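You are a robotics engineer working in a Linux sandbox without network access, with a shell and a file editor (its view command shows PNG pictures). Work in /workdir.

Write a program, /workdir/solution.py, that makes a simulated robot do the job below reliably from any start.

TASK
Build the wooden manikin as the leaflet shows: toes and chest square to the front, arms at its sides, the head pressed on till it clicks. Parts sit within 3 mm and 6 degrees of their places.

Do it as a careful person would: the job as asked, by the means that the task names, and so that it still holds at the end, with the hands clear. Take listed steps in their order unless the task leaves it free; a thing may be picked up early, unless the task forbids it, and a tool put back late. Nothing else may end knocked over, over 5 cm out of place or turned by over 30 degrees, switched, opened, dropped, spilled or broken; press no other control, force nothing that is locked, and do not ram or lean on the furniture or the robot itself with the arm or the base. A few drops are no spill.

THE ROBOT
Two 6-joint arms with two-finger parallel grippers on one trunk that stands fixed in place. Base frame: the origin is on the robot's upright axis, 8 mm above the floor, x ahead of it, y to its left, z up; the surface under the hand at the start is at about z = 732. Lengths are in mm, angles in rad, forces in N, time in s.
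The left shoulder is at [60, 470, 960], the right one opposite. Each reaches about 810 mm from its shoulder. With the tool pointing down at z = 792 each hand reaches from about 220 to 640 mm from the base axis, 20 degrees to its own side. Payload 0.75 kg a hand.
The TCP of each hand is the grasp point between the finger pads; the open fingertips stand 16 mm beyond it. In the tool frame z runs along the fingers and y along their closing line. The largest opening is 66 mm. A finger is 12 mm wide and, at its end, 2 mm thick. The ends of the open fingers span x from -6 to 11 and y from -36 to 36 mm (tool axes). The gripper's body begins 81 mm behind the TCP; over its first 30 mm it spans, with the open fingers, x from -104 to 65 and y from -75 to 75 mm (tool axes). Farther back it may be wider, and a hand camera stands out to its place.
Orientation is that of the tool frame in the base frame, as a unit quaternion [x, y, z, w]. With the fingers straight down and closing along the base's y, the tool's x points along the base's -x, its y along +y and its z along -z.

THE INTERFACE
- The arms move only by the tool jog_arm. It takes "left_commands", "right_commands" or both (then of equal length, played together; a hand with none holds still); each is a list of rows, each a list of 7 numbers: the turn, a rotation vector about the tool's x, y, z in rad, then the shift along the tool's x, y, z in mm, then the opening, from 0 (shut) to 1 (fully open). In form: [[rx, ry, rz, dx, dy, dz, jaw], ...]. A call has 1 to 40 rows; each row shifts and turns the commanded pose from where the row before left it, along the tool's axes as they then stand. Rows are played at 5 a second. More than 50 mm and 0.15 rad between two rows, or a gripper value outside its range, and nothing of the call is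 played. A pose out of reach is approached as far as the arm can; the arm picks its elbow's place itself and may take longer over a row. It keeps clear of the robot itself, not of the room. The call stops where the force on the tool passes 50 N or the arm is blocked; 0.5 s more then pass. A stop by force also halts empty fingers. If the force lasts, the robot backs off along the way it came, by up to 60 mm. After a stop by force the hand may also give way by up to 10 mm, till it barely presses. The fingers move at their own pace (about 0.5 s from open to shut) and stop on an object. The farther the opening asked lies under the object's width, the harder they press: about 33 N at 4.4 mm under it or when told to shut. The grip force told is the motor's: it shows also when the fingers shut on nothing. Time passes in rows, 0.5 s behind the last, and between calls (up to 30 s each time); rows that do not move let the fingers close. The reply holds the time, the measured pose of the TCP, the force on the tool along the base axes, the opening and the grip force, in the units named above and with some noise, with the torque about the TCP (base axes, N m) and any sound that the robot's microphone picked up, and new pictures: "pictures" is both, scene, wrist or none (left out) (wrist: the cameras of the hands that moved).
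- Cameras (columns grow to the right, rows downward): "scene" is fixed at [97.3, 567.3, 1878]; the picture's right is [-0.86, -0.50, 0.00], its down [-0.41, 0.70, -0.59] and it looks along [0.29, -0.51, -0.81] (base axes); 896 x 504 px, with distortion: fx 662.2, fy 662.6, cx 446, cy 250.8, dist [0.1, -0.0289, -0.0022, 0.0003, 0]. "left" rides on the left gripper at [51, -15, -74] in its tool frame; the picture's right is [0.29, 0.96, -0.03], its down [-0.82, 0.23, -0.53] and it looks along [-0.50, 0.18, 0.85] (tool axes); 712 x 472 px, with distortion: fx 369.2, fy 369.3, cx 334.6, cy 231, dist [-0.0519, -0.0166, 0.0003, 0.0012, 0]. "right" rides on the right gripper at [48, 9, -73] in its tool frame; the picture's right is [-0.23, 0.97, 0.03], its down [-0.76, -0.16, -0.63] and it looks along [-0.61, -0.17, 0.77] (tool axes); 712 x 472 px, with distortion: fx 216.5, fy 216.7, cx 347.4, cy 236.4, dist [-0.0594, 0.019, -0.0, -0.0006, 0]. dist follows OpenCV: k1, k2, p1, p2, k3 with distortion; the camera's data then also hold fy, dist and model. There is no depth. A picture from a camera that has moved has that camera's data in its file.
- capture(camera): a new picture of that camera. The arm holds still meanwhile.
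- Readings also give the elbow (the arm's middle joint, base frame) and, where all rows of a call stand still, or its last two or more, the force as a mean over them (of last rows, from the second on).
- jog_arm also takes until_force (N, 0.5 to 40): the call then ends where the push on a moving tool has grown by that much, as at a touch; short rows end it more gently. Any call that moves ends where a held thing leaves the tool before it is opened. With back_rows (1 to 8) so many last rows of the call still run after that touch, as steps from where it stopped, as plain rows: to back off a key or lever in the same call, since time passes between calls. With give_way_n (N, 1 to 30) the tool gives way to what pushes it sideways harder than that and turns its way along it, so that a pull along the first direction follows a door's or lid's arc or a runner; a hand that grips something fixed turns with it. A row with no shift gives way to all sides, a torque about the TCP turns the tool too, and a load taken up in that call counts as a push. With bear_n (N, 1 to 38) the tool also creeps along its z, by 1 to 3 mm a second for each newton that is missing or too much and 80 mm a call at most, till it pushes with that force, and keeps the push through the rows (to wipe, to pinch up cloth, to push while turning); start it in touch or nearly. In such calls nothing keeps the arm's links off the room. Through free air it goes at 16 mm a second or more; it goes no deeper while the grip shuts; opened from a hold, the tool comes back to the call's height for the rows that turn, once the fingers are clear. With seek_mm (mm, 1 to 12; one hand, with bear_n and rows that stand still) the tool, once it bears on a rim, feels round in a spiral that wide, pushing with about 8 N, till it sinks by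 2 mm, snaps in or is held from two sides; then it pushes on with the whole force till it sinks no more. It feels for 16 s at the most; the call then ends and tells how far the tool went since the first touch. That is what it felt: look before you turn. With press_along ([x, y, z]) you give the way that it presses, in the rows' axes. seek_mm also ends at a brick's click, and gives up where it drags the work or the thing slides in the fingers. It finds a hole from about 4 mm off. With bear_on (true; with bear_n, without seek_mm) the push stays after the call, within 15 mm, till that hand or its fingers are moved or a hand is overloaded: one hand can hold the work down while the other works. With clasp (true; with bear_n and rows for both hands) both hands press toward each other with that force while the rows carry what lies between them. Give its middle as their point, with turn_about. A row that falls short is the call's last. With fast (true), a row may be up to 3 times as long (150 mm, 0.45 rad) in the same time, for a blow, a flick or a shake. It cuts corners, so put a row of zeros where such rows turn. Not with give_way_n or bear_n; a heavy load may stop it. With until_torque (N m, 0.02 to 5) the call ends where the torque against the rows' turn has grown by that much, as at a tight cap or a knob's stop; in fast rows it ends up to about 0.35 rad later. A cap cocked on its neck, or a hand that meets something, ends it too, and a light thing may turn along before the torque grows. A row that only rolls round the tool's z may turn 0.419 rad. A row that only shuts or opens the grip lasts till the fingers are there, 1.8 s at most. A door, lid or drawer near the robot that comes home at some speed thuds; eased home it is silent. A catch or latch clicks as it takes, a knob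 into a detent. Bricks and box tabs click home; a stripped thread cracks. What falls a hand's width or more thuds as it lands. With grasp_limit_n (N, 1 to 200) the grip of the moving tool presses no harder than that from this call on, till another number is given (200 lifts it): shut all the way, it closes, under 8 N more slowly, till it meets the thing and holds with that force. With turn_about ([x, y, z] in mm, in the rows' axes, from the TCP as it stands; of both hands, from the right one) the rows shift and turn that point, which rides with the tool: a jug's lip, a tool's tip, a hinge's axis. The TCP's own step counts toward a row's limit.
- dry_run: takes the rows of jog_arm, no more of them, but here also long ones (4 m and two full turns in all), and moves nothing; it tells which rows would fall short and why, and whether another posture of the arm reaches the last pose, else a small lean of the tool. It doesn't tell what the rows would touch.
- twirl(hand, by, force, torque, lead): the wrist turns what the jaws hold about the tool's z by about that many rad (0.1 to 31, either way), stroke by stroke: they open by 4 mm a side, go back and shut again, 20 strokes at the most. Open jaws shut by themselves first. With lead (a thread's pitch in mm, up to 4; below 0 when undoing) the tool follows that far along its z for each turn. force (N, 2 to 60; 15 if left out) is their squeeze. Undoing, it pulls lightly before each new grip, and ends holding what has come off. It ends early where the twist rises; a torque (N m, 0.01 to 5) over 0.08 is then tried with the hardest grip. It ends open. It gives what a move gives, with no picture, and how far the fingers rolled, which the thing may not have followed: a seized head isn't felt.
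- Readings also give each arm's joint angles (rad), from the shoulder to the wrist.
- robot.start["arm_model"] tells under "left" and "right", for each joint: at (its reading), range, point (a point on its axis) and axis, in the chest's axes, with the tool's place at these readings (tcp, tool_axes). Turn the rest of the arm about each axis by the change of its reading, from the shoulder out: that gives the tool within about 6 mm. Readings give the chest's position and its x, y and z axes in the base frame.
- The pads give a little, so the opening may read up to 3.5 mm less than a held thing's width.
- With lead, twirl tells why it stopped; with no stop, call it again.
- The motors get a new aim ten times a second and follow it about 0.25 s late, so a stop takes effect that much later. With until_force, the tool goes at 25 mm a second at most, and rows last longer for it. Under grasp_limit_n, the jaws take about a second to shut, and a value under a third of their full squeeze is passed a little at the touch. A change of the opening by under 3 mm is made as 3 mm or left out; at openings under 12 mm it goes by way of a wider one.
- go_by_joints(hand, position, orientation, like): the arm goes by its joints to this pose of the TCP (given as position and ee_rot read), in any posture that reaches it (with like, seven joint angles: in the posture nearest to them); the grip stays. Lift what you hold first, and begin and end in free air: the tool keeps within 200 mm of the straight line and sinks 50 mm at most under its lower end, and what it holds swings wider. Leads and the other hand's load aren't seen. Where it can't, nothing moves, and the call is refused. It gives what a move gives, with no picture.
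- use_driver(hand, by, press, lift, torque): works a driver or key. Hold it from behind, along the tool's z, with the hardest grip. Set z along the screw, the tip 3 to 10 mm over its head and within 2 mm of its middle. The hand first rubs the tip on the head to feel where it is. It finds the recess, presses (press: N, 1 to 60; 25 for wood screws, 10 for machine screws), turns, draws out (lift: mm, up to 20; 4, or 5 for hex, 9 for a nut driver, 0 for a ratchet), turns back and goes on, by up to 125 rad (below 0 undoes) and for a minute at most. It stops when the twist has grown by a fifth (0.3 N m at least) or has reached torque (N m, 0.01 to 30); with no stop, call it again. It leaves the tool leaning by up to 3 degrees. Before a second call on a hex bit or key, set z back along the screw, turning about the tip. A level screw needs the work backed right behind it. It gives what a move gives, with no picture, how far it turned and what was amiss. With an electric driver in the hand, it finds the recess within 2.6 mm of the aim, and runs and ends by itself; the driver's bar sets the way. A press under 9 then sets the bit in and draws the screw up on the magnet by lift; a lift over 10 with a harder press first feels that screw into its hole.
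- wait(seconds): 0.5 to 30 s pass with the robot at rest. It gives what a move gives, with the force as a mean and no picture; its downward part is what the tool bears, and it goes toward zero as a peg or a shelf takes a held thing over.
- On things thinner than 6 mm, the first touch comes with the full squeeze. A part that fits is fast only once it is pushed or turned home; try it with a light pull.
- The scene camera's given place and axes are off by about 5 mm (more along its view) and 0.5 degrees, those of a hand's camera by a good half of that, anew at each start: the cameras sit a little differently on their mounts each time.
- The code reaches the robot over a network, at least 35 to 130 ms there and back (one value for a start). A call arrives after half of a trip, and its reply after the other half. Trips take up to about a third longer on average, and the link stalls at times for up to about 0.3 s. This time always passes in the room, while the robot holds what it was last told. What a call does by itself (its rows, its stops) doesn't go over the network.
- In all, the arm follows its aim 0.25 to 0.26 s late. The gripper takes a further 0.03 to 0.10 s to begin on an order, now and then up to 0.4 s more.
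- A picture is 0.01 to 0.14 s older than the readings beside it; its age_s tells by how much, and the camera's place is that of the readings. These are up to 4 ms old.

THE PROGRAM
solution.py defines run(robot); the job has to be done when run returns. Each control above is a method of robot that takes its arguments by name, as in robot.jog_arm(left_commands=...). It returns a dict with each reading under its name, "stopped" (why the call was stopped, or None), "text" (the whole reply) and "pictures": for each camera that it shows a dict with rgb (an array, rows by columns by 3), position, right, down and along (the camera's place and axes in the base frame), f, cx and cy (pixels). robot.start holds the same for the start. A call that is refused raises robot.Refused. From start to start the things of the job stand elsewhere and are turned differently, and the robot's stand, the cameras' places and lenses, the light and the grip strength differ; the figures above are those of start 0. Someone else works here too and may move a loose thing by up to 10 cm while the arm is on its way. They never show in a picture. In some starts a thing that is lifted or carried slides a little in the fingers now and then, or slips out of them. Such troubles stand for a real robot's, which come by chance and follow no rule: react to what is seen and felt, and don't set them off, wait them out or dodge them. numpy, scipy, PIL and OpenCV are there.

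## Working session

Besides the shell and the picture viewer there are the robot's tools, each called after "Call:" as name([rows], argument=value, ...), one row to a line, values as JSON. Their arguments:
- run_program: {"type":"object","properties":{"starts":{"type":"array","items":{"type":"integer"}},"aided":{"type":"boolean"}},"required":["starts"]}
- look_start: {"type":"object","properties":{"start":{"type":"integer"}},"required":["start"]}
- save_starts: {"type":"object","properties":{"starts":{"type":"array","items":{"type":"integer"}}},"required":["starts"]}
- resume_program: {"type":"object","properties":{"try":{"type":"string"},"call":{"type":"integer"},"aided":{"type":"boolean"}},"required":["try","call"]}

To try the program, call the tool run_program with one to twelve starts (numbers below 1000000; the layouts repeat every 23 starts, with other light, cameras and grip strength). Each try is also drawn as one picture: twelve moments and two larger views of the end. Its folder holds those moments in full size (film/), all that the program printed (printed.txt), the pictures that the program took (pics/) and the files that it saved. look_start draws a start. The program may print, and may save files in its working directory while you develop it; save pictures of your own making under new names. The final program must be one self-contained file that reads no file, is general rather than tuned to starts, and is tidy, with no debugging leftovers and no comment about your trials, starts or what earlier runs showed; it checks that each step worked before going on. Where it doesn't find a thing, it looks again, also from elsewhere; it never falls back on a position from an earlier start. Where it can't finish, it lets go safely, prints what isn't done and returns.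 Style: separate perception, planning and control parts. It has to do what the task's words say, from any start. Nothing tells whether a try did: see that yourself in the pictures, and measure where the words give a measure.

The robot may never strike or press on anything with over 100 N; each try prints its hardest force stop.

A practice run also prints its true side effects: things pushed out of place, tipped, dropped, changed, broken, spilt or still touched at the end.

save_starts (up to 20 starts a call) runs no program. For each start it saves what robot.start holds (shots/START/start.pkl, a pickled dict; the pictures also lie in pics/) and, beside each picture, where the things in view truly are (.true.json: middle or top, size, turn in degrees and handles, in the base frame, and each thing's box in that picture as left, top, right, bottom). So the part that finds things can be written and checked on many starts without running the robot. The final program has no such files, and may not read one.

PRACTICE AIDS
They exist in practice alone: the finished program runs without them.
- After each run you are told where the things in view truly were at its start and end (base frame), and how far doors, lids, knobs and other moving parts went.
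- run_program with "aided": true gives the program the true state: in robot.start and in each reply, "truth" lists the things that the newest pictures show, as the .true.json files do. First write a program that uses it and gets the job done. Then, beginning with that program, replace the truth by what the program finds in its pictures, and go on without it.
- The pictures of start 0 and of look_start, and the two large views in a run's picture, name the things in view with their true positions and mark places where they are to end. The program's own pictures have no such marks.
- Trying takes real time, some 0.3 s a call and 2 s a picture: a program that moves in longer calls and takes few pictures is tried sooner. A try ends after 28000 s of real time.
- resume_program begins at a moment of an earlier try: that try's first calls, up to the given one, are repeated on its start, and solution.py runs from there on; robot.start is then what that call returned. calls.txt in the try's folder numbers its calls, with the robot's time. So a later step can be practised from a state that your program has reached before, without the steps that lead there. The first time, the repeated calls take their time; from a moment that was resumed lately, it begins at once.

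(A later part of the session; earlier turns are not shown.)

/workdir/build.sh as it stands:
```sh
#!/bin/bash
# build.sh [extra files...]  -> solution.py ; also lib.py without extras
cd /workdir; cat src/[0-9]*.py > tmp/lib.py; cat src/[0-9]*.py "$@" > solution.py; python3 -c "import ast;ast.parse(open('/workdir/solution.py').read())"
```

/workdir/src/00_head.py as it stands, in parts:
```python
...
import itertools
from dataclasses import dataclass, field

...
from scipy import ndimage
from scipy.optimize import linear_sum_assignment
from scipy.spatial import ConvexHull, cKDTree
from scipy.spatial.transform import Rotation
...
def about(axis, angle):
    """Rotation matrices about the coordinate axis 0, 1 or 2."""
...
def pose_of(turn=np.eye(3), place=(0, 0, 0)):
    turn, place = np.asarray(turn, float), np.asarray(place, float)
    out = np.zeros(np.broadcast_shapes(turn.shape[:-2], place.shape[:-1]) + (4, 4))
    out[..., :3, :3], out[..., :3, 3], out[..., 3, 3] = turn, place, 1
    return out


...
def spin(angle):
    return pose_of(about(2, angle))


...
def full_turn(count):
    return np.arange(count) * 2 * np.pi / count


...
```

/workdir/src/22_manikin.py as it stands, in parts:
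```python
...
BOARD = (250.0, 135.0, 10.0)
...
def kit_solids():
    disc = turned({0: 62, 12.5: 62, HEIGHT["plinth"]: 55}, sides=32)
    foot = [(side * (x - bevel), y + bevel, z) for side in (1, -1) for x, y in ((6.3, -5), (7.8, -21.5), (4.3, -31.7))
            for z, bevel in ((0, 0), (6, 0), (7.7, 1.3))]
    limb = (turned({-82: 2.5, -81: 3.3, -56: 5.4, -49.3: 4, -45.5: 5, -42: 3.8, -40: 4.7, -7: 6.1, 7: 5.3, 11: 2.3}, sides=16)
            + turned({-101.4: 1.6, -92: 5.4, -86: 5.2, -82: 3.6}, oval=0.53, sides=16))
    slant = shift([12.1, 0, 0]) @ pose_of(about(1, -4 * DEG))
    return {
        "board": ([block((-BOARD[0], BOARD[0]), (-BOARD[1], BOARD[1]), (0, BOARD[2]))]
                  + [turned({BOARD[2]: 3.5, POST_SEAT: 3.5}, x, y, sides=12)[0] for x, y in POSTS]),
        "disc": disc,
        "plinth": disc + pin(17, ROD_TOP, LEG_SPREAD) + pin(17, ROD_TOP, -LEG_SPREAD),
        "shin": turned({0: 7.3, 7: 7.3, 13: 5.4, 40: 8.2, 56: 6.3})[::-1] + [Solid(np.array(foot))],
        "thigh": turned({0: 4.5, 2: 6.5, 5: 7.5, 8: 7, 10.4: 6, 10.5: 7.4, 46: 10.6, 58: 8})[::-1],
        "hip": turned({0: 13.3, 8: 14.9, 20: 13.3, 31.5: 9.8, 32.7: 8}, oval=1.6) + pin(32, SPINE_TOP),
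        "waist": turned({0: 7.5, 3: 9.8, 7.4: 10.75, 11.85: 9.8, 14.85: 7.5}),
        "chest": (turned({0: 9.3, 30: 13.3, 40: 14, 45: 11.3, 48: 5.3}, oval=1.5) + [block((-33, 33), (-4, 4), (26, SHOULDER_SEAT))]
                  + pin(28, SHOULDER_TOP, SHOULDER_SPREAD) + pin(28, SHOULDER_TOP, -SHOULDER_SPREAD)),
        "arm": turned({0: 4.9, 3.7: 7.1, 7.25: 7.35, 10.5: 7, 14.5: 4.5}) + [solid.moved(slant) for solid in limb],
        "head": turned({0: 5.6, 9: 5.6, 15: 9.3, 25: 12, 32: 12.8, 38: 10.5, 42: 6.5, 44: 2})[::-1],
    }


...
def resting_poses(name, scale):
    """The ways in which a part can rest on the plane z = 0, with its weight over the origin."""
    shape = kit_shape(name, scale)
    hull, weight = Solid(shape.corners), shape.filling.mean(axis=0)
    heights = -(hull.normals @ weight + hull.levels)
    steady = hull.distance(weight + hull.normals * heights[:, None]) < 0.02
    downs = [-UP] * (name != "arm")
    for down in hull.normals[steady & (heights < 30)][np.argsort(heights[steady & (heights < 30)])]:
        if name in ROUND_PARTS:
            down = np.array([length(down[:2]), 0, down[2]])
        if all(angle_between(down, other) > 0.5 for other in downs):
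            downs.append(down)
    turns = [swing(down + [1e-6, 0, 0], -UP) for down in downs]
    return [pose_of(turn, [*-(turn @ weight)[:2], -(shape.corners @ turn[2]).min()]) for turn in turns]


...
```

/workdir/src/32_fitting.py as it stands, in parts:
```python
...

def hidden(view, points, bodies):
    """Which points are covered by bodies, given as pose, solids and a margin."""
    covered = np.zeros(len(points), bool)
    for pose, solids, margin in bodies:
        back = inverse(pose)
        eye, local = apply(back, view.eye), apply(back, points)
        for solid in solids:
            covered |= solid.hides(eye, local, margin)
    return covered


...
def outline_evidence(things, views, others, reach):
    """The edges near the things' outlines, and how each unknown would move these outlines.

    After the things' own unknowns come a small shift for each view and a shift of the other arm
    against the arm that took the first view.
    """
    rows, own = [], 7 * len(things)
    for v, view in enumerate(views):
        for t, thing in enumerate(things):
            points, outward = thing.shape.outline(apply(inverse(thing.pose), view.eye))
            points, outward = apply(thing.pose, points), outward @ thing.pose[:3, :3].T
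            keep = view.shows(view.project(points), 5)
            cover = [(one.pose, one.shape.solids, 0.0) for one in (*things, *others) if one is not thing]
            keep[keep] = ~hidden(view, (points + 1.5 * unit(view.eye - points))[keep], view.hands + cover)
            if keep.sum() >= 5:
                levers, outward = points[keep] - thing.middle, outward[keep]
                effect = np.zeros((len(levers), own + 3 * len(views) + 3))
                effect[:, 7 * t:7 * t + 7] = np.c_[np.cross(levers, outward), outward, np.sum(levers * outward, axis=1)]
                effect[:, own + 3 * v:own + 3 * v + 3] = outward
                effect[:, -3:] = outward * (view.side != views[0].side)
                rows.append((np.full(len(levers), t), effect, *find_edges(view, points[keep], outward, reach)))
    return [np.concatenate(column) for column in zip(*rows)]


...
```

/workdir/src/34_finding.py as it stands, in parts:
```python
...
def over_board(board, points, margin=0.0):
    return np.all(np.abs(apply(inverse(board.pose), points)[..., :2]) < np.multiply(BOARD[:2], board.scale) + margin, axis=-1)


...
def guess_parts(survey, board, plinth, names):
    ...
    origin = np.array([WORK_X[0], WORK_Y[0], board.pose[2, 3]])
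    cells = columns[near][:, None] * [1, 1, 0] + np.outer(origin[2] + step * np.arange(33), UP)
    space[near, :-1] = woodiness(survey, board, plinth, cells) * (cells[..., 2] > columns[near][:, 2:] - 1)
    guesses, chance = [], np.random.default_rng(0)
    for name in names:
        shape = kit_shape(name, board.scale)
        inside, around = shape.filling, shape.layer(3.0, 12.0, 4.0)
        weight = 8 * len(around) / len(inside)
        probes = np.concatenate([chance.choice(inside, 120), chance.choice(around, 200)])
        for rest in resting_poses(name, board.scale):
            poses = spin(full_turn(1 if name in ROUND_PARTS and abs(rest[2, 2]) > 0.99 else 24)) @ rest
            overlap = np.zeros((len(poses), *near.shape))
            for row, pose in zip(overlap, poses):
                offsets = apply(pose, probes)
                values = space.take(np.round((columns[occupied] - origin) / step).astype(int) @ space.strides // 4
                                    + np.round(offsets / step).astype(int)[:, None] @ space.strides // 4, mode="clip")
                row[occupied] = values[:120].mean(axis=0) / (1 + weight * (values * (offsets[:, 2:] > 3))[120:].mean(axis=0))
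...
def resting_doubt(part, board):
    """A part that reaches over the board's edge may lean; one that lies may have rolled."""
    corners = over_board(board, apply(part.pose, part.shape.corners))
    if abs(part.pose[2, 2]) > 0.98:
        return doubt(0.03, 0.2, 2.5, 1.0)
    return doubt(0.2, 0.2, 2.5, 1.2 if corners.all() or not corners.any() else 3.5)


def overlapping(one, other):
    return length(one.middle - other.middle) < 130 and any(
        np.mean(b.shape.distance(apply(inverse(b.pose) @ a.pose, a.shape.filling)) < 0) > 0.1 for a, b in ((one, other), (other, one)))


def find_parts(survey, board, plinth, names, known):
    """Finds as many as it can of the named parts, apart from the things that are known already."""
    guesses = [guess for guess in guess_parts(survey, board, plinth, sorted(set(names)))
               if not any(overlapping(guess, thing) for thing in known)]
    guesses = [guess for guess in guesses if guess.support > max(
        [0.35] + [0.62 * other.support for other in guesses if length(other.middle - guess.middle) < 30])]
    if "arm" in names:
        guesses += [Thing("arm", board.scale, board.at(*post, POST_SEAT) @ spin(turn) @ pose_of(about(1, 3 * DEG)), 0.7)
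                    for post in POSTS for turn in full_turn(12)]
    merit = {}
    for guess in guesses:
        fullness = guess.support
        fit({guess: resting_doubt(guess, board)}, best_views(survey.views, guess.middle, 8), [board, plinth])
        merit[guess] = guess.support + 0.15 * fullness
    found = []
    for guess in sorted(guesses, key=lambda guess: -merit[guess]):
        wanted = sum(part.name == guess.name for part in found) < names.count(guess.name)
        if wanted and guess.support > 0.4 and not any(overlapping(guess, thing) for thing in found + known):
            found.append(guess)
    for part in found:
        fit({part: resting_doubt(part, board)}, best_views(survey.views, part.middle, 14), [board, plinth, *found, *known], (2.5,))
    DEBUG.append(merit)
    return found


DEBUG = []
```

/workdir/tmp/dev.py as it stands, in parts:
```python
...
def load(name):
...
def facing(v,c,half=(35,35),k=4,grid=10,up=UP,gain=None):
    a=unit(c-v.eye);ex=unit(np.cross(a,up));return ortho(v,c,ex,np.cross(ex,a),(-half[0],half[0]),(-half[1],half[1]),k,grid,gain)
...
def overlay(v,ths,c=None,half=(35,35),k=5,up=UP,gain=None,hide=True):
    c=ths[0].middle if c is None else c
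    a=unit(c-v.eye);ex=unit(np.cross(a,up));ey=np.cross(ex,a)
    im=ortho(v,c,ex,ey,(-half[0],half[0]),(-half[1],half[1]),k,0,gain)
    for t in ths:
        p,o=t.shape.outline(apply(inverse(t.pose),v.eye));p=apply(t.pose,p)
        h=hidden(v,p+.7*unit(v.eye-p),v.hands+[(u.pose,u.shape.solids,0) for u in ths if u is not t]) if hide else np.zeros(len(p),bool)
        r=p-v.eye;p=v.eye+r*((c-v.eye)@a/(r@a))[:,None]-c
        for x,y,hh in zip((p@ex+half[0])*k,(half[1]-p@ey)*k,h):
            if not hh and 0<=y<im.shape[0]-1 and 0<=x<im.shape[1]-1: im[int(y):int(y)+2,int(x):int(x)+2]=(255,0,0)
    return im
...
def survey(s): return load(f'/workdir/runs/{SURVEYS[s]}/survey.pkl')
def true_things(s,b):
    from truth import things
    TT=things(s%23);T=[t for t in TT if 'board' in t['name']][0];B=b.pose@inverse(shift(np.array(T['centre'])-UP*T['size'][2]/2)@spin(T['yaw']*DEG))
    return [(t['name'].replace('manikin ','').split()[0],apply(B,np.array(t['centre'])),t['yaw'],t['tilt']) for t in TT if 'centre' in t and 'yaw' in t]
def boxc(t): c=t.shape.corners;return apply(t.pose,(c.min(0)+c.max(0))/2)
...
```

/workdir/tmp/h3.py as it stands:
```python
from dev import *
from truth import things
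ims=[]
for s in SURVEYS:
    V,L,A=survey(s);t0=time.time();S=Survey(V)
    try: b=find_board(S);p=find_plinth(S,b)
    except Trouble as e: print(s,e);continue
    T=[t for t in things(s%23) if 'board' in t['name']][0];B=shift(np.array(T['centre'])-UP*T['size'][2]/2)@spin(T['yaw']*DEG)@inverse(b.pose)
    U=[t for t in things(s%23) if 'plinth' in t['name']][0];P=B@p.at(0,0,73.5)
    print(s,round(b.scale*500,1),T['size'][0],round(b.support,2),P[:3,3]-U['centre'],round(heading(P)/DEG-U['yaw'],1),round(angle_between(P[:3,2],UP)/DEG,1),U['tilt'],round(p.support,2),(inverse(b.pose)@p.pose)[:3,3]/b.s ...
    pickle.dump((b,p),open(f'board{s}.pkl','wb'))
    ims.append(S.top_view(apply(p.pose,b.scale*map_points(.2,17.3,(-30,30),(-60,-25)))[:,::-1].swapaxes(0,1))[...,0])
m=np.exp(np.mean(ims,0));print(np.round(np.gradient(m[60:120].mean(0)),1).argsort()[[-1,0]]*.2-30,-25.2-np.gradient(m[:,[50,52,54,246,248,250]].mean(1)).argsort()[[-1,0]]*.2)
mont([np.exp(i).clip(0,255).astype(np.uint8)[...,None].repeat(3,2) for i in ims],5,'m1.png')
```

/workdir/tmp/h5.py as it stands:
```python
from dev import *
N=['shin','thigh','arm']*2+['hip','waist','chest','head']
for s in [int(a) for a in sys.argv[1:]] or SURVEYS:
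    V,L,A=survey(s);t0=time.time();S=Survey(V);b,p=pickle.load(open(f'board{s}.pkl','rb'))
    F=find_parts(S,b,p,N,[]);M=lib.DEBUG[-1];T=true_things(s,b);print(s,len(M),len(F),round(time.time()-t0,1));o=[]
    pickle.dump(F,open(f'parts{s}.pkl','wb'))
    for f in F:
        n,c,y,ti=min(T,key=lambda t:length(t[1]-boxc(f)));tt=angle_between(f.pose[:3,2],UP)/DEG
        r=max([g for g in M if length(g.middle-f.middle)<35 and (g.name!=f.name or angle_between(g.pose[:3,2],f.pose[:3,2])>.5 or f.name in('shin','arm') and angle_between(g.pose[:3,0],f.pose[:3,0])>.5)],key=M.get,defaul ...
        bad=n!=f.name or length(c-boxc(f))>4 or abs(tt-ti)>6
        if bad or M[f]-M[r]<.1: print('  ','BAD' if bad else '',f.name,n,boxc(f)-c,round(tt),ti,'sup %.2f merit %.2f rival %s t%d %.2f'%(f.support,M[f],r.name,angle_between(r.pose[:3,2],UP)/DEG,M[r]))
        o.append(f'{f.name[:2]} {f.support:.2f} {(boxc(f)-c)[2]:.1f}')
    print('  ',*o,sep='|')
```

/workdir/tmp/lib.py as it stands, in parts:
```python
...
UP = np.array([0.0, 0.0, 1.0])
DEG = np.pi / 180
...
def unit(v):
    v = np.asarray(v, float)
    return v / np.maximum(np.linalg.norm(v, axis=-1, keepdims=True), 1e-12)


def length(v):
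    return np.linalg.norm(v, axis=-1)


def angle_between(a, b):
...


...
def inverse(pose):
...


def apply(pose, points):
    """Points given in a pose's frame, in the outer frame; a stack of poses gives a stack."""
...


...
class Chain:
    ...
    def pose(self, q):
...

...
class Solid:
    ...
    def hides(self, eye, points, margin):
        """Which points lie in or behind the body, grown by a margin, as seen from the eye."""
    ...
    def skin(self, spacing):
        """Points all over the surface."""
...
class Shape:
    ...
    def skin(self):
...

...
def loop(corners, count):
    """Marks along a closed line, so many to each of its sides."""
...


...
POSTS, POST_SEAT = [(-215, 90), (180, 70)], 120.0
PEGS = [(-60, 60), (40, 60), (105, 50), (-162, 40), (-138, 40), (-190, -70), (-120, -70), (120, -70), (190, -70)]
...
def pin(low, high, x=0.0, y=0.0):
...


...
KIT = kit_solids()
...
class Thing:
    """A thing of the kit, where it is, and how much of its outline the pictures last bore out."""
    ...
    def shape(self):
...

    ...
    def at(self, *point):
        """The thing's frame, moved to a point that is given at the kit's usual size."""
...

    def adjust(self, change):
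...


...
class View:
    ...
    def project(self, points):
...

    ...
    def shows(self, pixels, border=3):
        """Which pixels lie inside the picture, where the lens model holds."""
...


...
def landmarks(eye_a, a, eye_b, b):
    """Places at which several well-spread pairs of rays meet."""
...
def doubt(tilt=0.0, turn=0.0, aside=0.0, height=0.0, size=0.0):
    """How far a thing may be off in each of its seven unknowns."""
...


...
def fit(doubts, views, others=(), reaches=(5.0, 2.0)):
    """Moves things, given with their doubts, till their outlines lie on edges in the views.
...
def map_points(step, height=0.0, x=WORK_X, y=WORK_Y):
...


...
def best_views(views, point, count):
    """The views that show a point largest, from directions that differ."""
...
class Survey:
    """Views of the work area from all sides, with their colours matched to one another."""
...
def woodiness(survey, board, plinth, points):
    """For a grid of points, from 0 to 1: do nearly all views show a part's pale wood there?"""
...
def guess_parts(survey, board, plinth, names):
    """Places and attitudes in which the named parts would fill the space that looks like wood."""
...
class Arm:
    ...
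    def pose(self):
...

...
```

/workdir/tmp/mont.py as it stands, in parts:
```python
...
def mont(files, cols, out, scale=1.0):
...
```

```bash
cd /workdir && python3 - <<'E'
p='src/22_manikin.py';s=open(p).read()
s=s.replace("down = np.array([length(down[:2]), 0, down[2]])",'down = np.array([length(down[:2]), 0, -abs(down[2]) if name == "waist" else down[2]])')
open(p,'w').write(s)
p='src/34_finding.py';s=open(p).read()
s=s.replace("guess.support > 0.4 and","guess.support > 0.3 and")
open(p,'w').write(s)
E
./build.sh; cd tmp; (timeout 500 python3 h5.py 0 2 13 14 > o1.txt & timeout 500 python3 h5.py 15 16 20 133 137 > o2.txt; wait; cat o1.txt o2.txt)
```

```text
0 172 9 17.8
    waist waist [0.76 0.78 0.88] 2 0 sup 0.68 merit 0.81 rival waist t45 0.75
  |wa 0.68 0.9|sh 0.66 1.1|hi 0.68 0.9|th 0.59 1.6|ar 0.65 1.7|th 0.58 1.9|sh 0.54 1.7|he 0.52 1.6|ar 0.56 2.7
2 199 10 18.1
    waist waist [-0.06  0.03  1.36] 1 0 sup 0.68 merit 0.77 rival waist t43 0.70
  |sh 0.67 2.0|wa 0.68 1.4|th 0.71 2.0|sh 0.64 1.6|ar 0.64 2.5|hi 0.63 2.0|ch 0.57 1.6|ar 0.64 2.6|th 0.67 1.7|he 0.61 1.6
13 166 10 17.3
    waist waist [-1.94  0.16  0.75] 1 0 sup 0.68 merit 0.81 rival waist t36 0.74
  |th 0.80 1.4|th 0.77 1.3|sh 0.68 1.0|wa 0.68 0.8|hi 0.71 0.7|ch 0.67 0.8|ar 0.64 2.0|sh 0.63 1.2|ar 0.64 2.4|he 0.54 0.1
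14 186 10 20.3
    waist waist [ 0.72 -0.26  1.84] 1 0 sup 0.63 merit 0.75 rival waist t65 0.72
   BAD shin shin [ -6.84 -22.24   2.03] 0 0 sup 0.47 merit 0.53 rival thigh t179 0.48
  |th 0.61 2.0|wa 0.63 1.8|th 0.60 1.9|sh 0.66 1.5|ar 0.64 2.0|hi 0.64 1.5|ch 0.58 2.7|ar 0.60 2.0|he 0.59 1.5|sh 0.47 2.0
15 168 10 16.4
    waist waist [2.06 1.37 1.03] 3 0 sup 0.69 merit 0.81 rival waist t37 0.72
  |th 0.80 1.7|hi 0.79 1.3|th 0.71 0.7|wa 0.69 1.0|sh 0.67 1.1|ar 0.64 2.3|sh 0.62 0.1|ar 0.65 1.7|ch 0.63 1.4|he 0.58 2.2
16 194 10 18.0
   BAD chest chest [ 0.38  3.96 10.82] 140 83 sup 0.32 merit 0.41 rival head t72 0.43
  |wa 0.73 0.2|hi 0.72 0.7|th 0.67 0.9|th 0.64 0.9|ar 0.68 1.5|sh 0.62 1.0|sh 0.66 1.0|ar 0.64 1.7|he 0.67 0.9|ch 0.32 10.8
20 187 10 22.1
    waist waist [ 0.39  0.6  -0.04] 1 0 sup 0.73 merit 0.86 rival waist t67 0.79
  |wa 0.73 -0.0|hi 0.71 0.1|sh 0.65 -0.0|th 0.67 1.4|ar 0.65 1.8|th 0.65 2.1|ch 0.63 1.6|sh 0.58 1.2|ar 0.57 1.7|he 0.47 0.9
133 192 10 18.8
    waist waist [0.41 0.61 1.71] 0 0 sup 0.67 merit 0.78 rival waist t49 0.76
   BAD shin shin [-0.98  4.64  1.25] 88 88 sup 0.72 merit 0.77 rival thigh t90 0.62
  |th 0.78 0.8|hi 0.70 0.4|wa 0.67 1.7|sh 0.72 1.2|th 0.64 1.3|ar 0.62 1.3|ch 0.59 1.6|he 0.64 0.9|sh 0.61 1.2|ar 0.59 1.6
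137 158 9 17.7
  |hi 0.78 0.9|wa 0.72 0.7|th 0.65 1.1|th 0.67 1.7|sh 0.66 1.9|ar 0.64 1.8|sh 0.66 1.9|ar 0.64 1.5|he 0.60 1.2
```

```bash
cd /workdir && python3 - <<'E'
p='src/22_manikin.py';s=open(p).read()
s=s.replace("(-BOARD[1], BOARD[1]), (0, BOARD[2]))","(-BOARD[1], BOARD[1]), (-1, BOARD[2] - 1))")
open(p,'w').write(s)
E
./build.sh; cd tmp; python3 h3.py; cat > h6.py <<'E'
from dev import *
ims=[]
for s,n in((0,'chest'),(16,'chest'),(137,'chest'),(14,'shin')):
    V,L,A=survey(s);S=Survey(V);b,p=pickle.load(open(f'board{s}.pkl','rb'))
    c=[t for t in true_things(s,b) if t[0]==n][-1][1]
    for z in(6,16,30,45):
        P=map_points(.6,b.pose[2,3]+z,(c[0]-60,c[0]+60),(c[1]-60,c[1]+60))[::-1,::-1]
        ims.append((woodiness(S,b,p,P)*255).astype(np.uint8)[...,None].repeat(3,2))
    ims+=[facing(v,c,(50,50),2,0) for v in best_views(V,c,3)]
    print([(round(g.support,2),(boxc(g)-c).round(),round(angle_between(g.pose[:3,2],UP)/DEG)) for g in guess_parts(S,b,p,[n]) if length(g.middle-c)<40])
mont(ims,7,'m1.png')
E
python3 h6.py
```

```text
0 512.9 513.0 0.66 [-0.15  0.19  0.23] -0.0 0.2 0 0.69 [  3.13 -88.31  10.08] 6.0
2 512.8 512.0 0.61 [-0.61  0.02  0.87] -0.2 0.3 0 0.69 [   2.83 -117.29    9.75] 5.9
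13 478.6 479.0 0.62 [ 0.37 -0.77  0.27] 0.2 8.5 8 0.67 [ 146.23 -141.63    9.08] 5.8
14 505.6 505.0 0.61 [-0.89 -0.58  0.57] -0.1 8.5 8 0.68 [ -95.06 -141.61    8.47] 6.0
15 468.1 468.0 0.69 [-0.61  2.14  1.04] 0.4 7.1 7 0.76 [  74.45 -154.78    7.74] 6.1
16 500.5 500.0 0.63 [ 0.22  0.49 -0.31] -0.4 0.2 0 0.76 [  16.28 -122.52   10.11] 6.4
20 514.7 515.0 0.66 [-0.53  0.97  0.18] 0.4 0.2 0 0.73 [  1.58 -47.85  10.21] 6.5
133 498.9 499.0 0.64 [-0.84 -0.31  0.18] 0.7 0.2 0 0.72 [ -22.23 -132.36    9.87] 6.3
137 472.8 473.0 0.68 [ 0.26 -0.15  0.65] -0.2 7.7 8 0.76 [ -18.93 -147.54    8.76] 6.3
[-20.4  20.4] [-34.8 -48.2]
[(np.float64(0.85), array([-0., -1., -1.]), 0), (np.float64(0.76), array([-0.,  1., -1.]), 180), (np.float64(0.74), array([3., 0., 1.]), 54), (np.float64(0.7), array([2., 3., 1.]), 54), (np.float64(0.59), array([  3.,   5., -12.]), 82), (np.float64(0.5), array([  5.,   5., -12.]), 82)]
[(np.float64(0.86), array([ 0.,  1., -1.]), 82), (np.float64(0.76), array([ 1.,  4., -1.]), 82), (np.float64(0.68), array([ 3., -1., 12.]), 54), (np.float64(0.67), array([ 1., -3., 11.]), 153), (np.float64(0.64), array([  1., -10.,  11.]), 0), (np.float64(0.64), array([ 4., -6., 12.]), 54), (np.float64(0.63), array([ 3., -5., 11.]), 153)]
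[(np.float64(0.69), array([  1., -10.,   1.]), 82), (np.float64(0.67), array([ 1., -7.,  1.]), 82), (np.float64(0.54), array([-0., 12., 12.]), 180), (np.float64(0.5), array([-4., 13., 13.]), 54), (np.float64(0.5), array([-6., 13., 13.]), 54), (np.float64(0.47), array([-5., 17., 12.]), 0)]
[(np.float64(0.72), array([-3.,  1.,  1.]), 0), (np.float64(0.47), array([-13.,   2.,  -8.]), 89), (np.float64(0.44), array([  3., -12., -19.]), 89), (np.float64(0.44), array([10.,  0., -8.]), 89), (np.float64(0.44), array([-15., -10., -19.]), 89), (np.float64(0.42), array([  7.,  14., -19.]), 89), (np.float64(0.4), array([ 14.,   1., -20.]), 117), (np.float64(0.38), array([-17.,   6., -20.]), 117)]
```

View /workdir/tmp/m1.png

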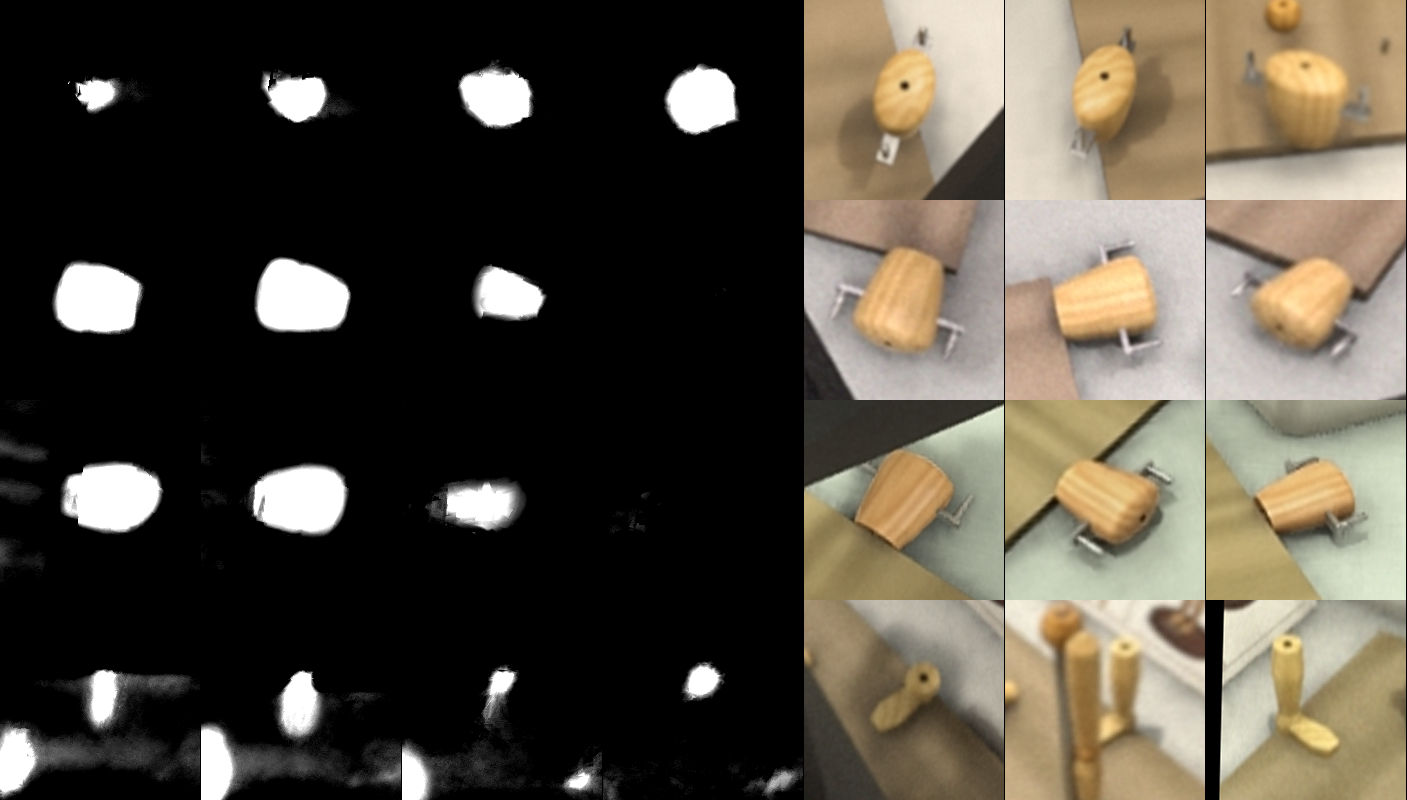

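```bash
cd /workdir && python3 - <<'E'
p='src/34_finding.py';s=open(p).read()
a=s.index('def find_parts')
s=s[:a]+'''def find_parts(survey, board, plinth, names, known):
    """Finds as many as it can of the named parts, apart from the things that are known already.

    Where an outline fits only poorly, it tries again from turned and shifted guesses.
    """
    seeds = guess_parts(survey, board, plinth, sorted(set(names)))
    places, fullness = np.array([seed.middle for seed in seeds]), np.array([seed.support for seed in seeds])
    seeds = [seed for seed in seeds if seed.support > max(0.35, 0.62 * fullness[length(places - seed.middle) < 30].max())]
    if "arm" in names:
        seeds += [Thing("arm", board.scale, board.at(*post, POST_SEAT) @ spin(turn) @ pose_of(about(1, 3 * DEG)), 0.7)
                  for post in POSTS for turn in full_turn(12)]
    merit, found, chance = {}, [], np.random.default_rng(0)
    for attempt in range(4):
        sure = [part for part in found if part.support > 0.55]
        guesses = [seed for seed in seeds if count_of(seed.name, sure) < names.count(seed.name)
                   and not any(overlapping(seed, thing) for thing in sure + known)]
        if attempt and guesses:
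            odds = np.array([seed.support for seed in guesses]) ** 4
            guesses = chance.choice(guesses, 60, p=odds / odds.sum())
        for seed in guesses:
            guess = replace(seed)
            guess.adjust(doubt(0, np.pi, 6, 0) * chance.uniform(-1, 1, 7) * (attempt > 0))
            fit({guess: resting_doubt(guess, board)}, best_views(survey.views, guess.middle, 8), [board, plinth])
            merit[guess] = guess.support + 0.15 * seed.support
        found = []
        for guess in sorted(merit, key=merit.get, reverse=True):
            if (guess.support > 0.4 and count_of(guess.name, found) < names.count(guess.name)
                    and not any(overlapping(guess, thing) for thing in found + known)):
                found.append(guess)
    for part in found:
        fit({part: resting_doubt(part, board)}, best_views(survey.views, part.middle, 14), [board, plinth, *found, *known], (2.5,))
    DEBUG.append(merit)
    return found


DEBUG = []


'''
s=s.replace('''def overlapping(''','''def count_of(name, things):
    return sum(thing.name == name for thing in things)


def overlapping(''').replace("chance.choice(inside, 120), chance.choice(around, 200)","chance.choice(inside, 150), chance.choice(around, 400)").replace("[:120]","[:150]").replace("[120:]","[150:]")
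open(p,'w').write(s)
p='src/00_head.py';s=open(p).read()
s=s.replace("dataclass, field","dataclass, field, replace").replace("from scipy.optimize import linear_sum_assignment\n","")
open(p,'w').write(s)
E
./build.sh; cd tmp; sed -i 's/if bad or M\[f\]-M\[r\]<.1:/if bad or M[f]-M[r]<.1 and n!="waist":/' h5.py; (timeout 500 python3 h5.py 0 2 13 14 > o1.txt & timeout 500 python3 h5.py 15 16 20 133 137 > o2.txt; wait; cat o1.txt o2.txt)
```

```text
0 342 10 36.2
  |wa 0.69 -0.1|sh 0.67 0.0|hi 0.67 -0.1|th 0.59 0.8|ar 0.65 0.7|ch 0.61 0.5|th 0.58 0.9|sh 0.54 0.7|he 0.52 0.5|ar 0.56 1.7
2 202 10 21.5
  |sh 0.67 1.0|wa 0.68 0.4|th 0.71 1.0|sh 0.64 0.6|ar 0.63 1.5|th 0.67 0.7|hi 0.63 1.0|ar 0.64 1.6|ch 0.57 0.6|he 0.61 0.6
13 202 10 22.5
  |th 0.80 0.5|wa 0.68 -0.2|th 0.77 0.4|hi 0.71 -0.3|sh 0.68 0.1|ch 0.67 -0.1|ar 0.64 1.1|sh 0.63 0.3|ar 0.64 1.6|he 0.54 -0.8
14 178 10 20.4
  |th 0.61 1.1|wa 0.63 0.9|sh 0.66 0.5|ar 0.64 0.9|th 0.60 1.0|he 0.62 0.5|ar 0.61 1.2|hi 0.64 0.5|ch 0.58 1.7|sh 0.58 1.0
15 160 10 18.1
  |th 0.80 0.9|hi 0.79 0.4|wa 0.68 0.1|th 0.71 -0.1|sh 0.67 0.2|ar 0.64 1.4|sh 0.63 -0.7|ar 0.65 0.8|ch 0.63 0.5|he 0.58 1.2
16 195 10 19.4
  |wa 0.73 -0.7|th 0.67 -0.0|hi 0.72 -0.2|th 0.64 -0.0|ar 0.68 0.6|sh 0.66 0.0|sh 0.62 -0.0|ar 0.64 0.8|he 0.67 -0.0|ch 0.56 -0.0
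20 229 10 28.7
  |wa 0.73 -1.0|hi 0.71 -0.9|sh 0.65 -0.1|th 0.67 0.4|ar 0.65 0.8|th 0.65 1.1|ch 0.63 0.6|sh 0.58 0.2|ar 0.57 0.8|he 0.54 -0.2
133 174 10 18.1
   BAD shin shin [-1.03  4.63  0.37] 88 88 sup 0.72 merit 0.79 rival thigh t90 0.62
  |th 0.77 -0.2|hi 0.69 -0.6|wa 0.67 0.7|sh 0.72 0.4|th 0.64 0.3|ar 0.62 0.2|he 0.64 -0.1|sh 0.62 0.1|ch 0.59 0.6|ar 0.59 0.7
137 214 10 22.5
  |wa 0.72 -0.2|hi 0.77 -0.0|th 0.65 0.1|th 0.67 0.8|ar 0.64 0.9|sh 0.66 1.0|sh 0.66 1.0|ar 0.63 0.6|he 0.60 0.3|ch 0.60 0.8
```

```bash
cd /workdir && python3 - <<'E'
p='src/32_fitting.py';s=open(p).read()
s=s.replace('''def hidden(view, points, bodies):
    """Which points are covered by bodies, given as pose, solids and a margin."""''','''def hidden(eye, points, bodies):
    """Which points an eye can't see for the bodies, given as pose, solids and a margin."""''')
s=s.replace('''        eye, local = apply(back, view.eye), apply(back, points)
        for solid in solids:
            covered |= solid.hides(eye, local, margin)''','''        local_eye, local_points = apply(back, eye), apply(back, points)
        for solid in solids:
            covered |= solid.hides(local_eye, local_points, margin)''').replace("~hidden(view, ","~hidden(view.eye, ")
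open(p,'w').write(s)
p='tmp/dev.py';s=open(p).read();s=s.replace("hidden(v,","hidden(v.eye,");open(p,'w').write(s)
p='src/34_finding.py';s=open(p).read()
s=s.replace("hidden(view, ","hidden(view.eye, ").replace("    DEBUG.append(merit)\n","").replace("DEBUG = []\n\n\n","")
s+='''def find_leaflet(marks, board):
    """Points on the leaflet: the slanting plane beside the board that holds the most landmarks."""
    table = board.pose[2, 3]
    marks = marks[~over_board(board, marks, 10) & over_board(board, marks, 350) & (marks[:, 2] > table + 10)]
    if len(marks) < 20:
        return np.zeros((0, 3))
    a, b, c = np.random.default_rng(0).choice(marks, (3, 500))
    normals = unit(np.cross(b - a, c - a))
    close = np.abs(marks @ normals.T - np.sum(normals * a, axis=1)) < 5
    sheet = marks[close[:, np.argmax(close.sum(axis=0) * (length(normals[:, :2]) > 0.5))]]
    middle = sheet.mean(axis=0)
    normal = np.linalg.svd(sheet - middle, full_matrices=False)[2][2]
    across = unit(np.cross(UP, normal))
    frame = pose_of(np.array([across, np.cross(normal, across), normal]).T, middle)
    flat = apply(inverse(frame), sheet)
    (left, low, _), (right, high, _) = flat.min(axis=0), flat.max(axis=0)
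    points = apply(frame, map_points(8.0, 0, (left - 45, right + 50), (low - 60, high + 50)).reshape(-1, 3))
    return points[points[:, 2] > table]


class Scene:
    """What is known to be where."""
    LOW_CLUTTER = 65.0      # beside and behind the board, things of this height may stand unseen

    def __init__(self, board, plinth, loose, leaflet):
        self.board, self.plinth, self.loose, self.built = board, plinth, loose, {}
        rim = loop([(x * BOARD[0], y * BOARD[1], BOARD[2]) for x, y in ((1, 1), (-1, 1), (-1, -1), (1, -1))], 125)[:, 0]
        pins = KIT["board"][1:] + [solid for places, low, high in ((PEGS, 10, 21), (POSTS, POST_SEAT, POST_SEAT + 16))
                                   for place in places for solid in pin(low, high, *place)]
        fittings = np.concatenate([rim] + [solid.skin(3.0) for solid in pins])
        self.fixed = np.concatenate([leaflet, apply(board.pose, fittings * board.scale)])
        around = apply(board.pose, map_points(12.0, self.LOW_CLUTTER, (-450, 450), (-110, 250)).reshape(-1, 3))
        self.unseen = around[~over_board(board, around, 10)]

    @property
    def figure(self):
        return [self.plinth, *self.built.values()]

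    @property
    def things(self):
        return [self.board, *self.figure, *self.loose]

    def floor(self, points):
        return self.board.pose[2, 3] + over_board(self.board, points, 2) * BOARD[2] * self.board.scale

    def obstacles(self, without=None):
        skins = {thing: apply(thing.pose, thing.shape.skin) for thing in self.things[1:]}
        apart = cKDTree(np.concatenate(list(skins.values()))[:, :2]).query(self.unseen[:, :2])[0]
        return np.concatenate([self.fixed, self.unseen[apart > 45]] + [skins[one] for one in skins if one is not without])

    def shift_figure(self, pose):
        move = pose @ inverse(self.plinth.pose)
        for thing in self.figure:
            thing.pose = move @ thing.pose


'''
open(p,'w').write(s)
E
./build.sh; cd tmp; cat > h6.py <<'E'
from dev import *
ims=[]
for s in (0,2,133,16,20,14):
    V,L,A=survey(s);b,p=pickle.load(open(f'board{s}.pkl','rb'));P=find_leaflet(L,b)
    v=max(V,key=lambda v:v.shows(v.project(P)).sum()-hidden(v.eye,P,v.hands).sum()+v.f/length(v.eye-P.mean(0)));im=v.rgb[...,::-1].copy()
    for x,y in v.project(P).astype(int): cv2.circle(im,(x,y),0,(0,0,255))
    ims.append(im)
mont(ims,3,'m1.png',.65)
E
python3 h6.py
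```

```text
(no output)
```

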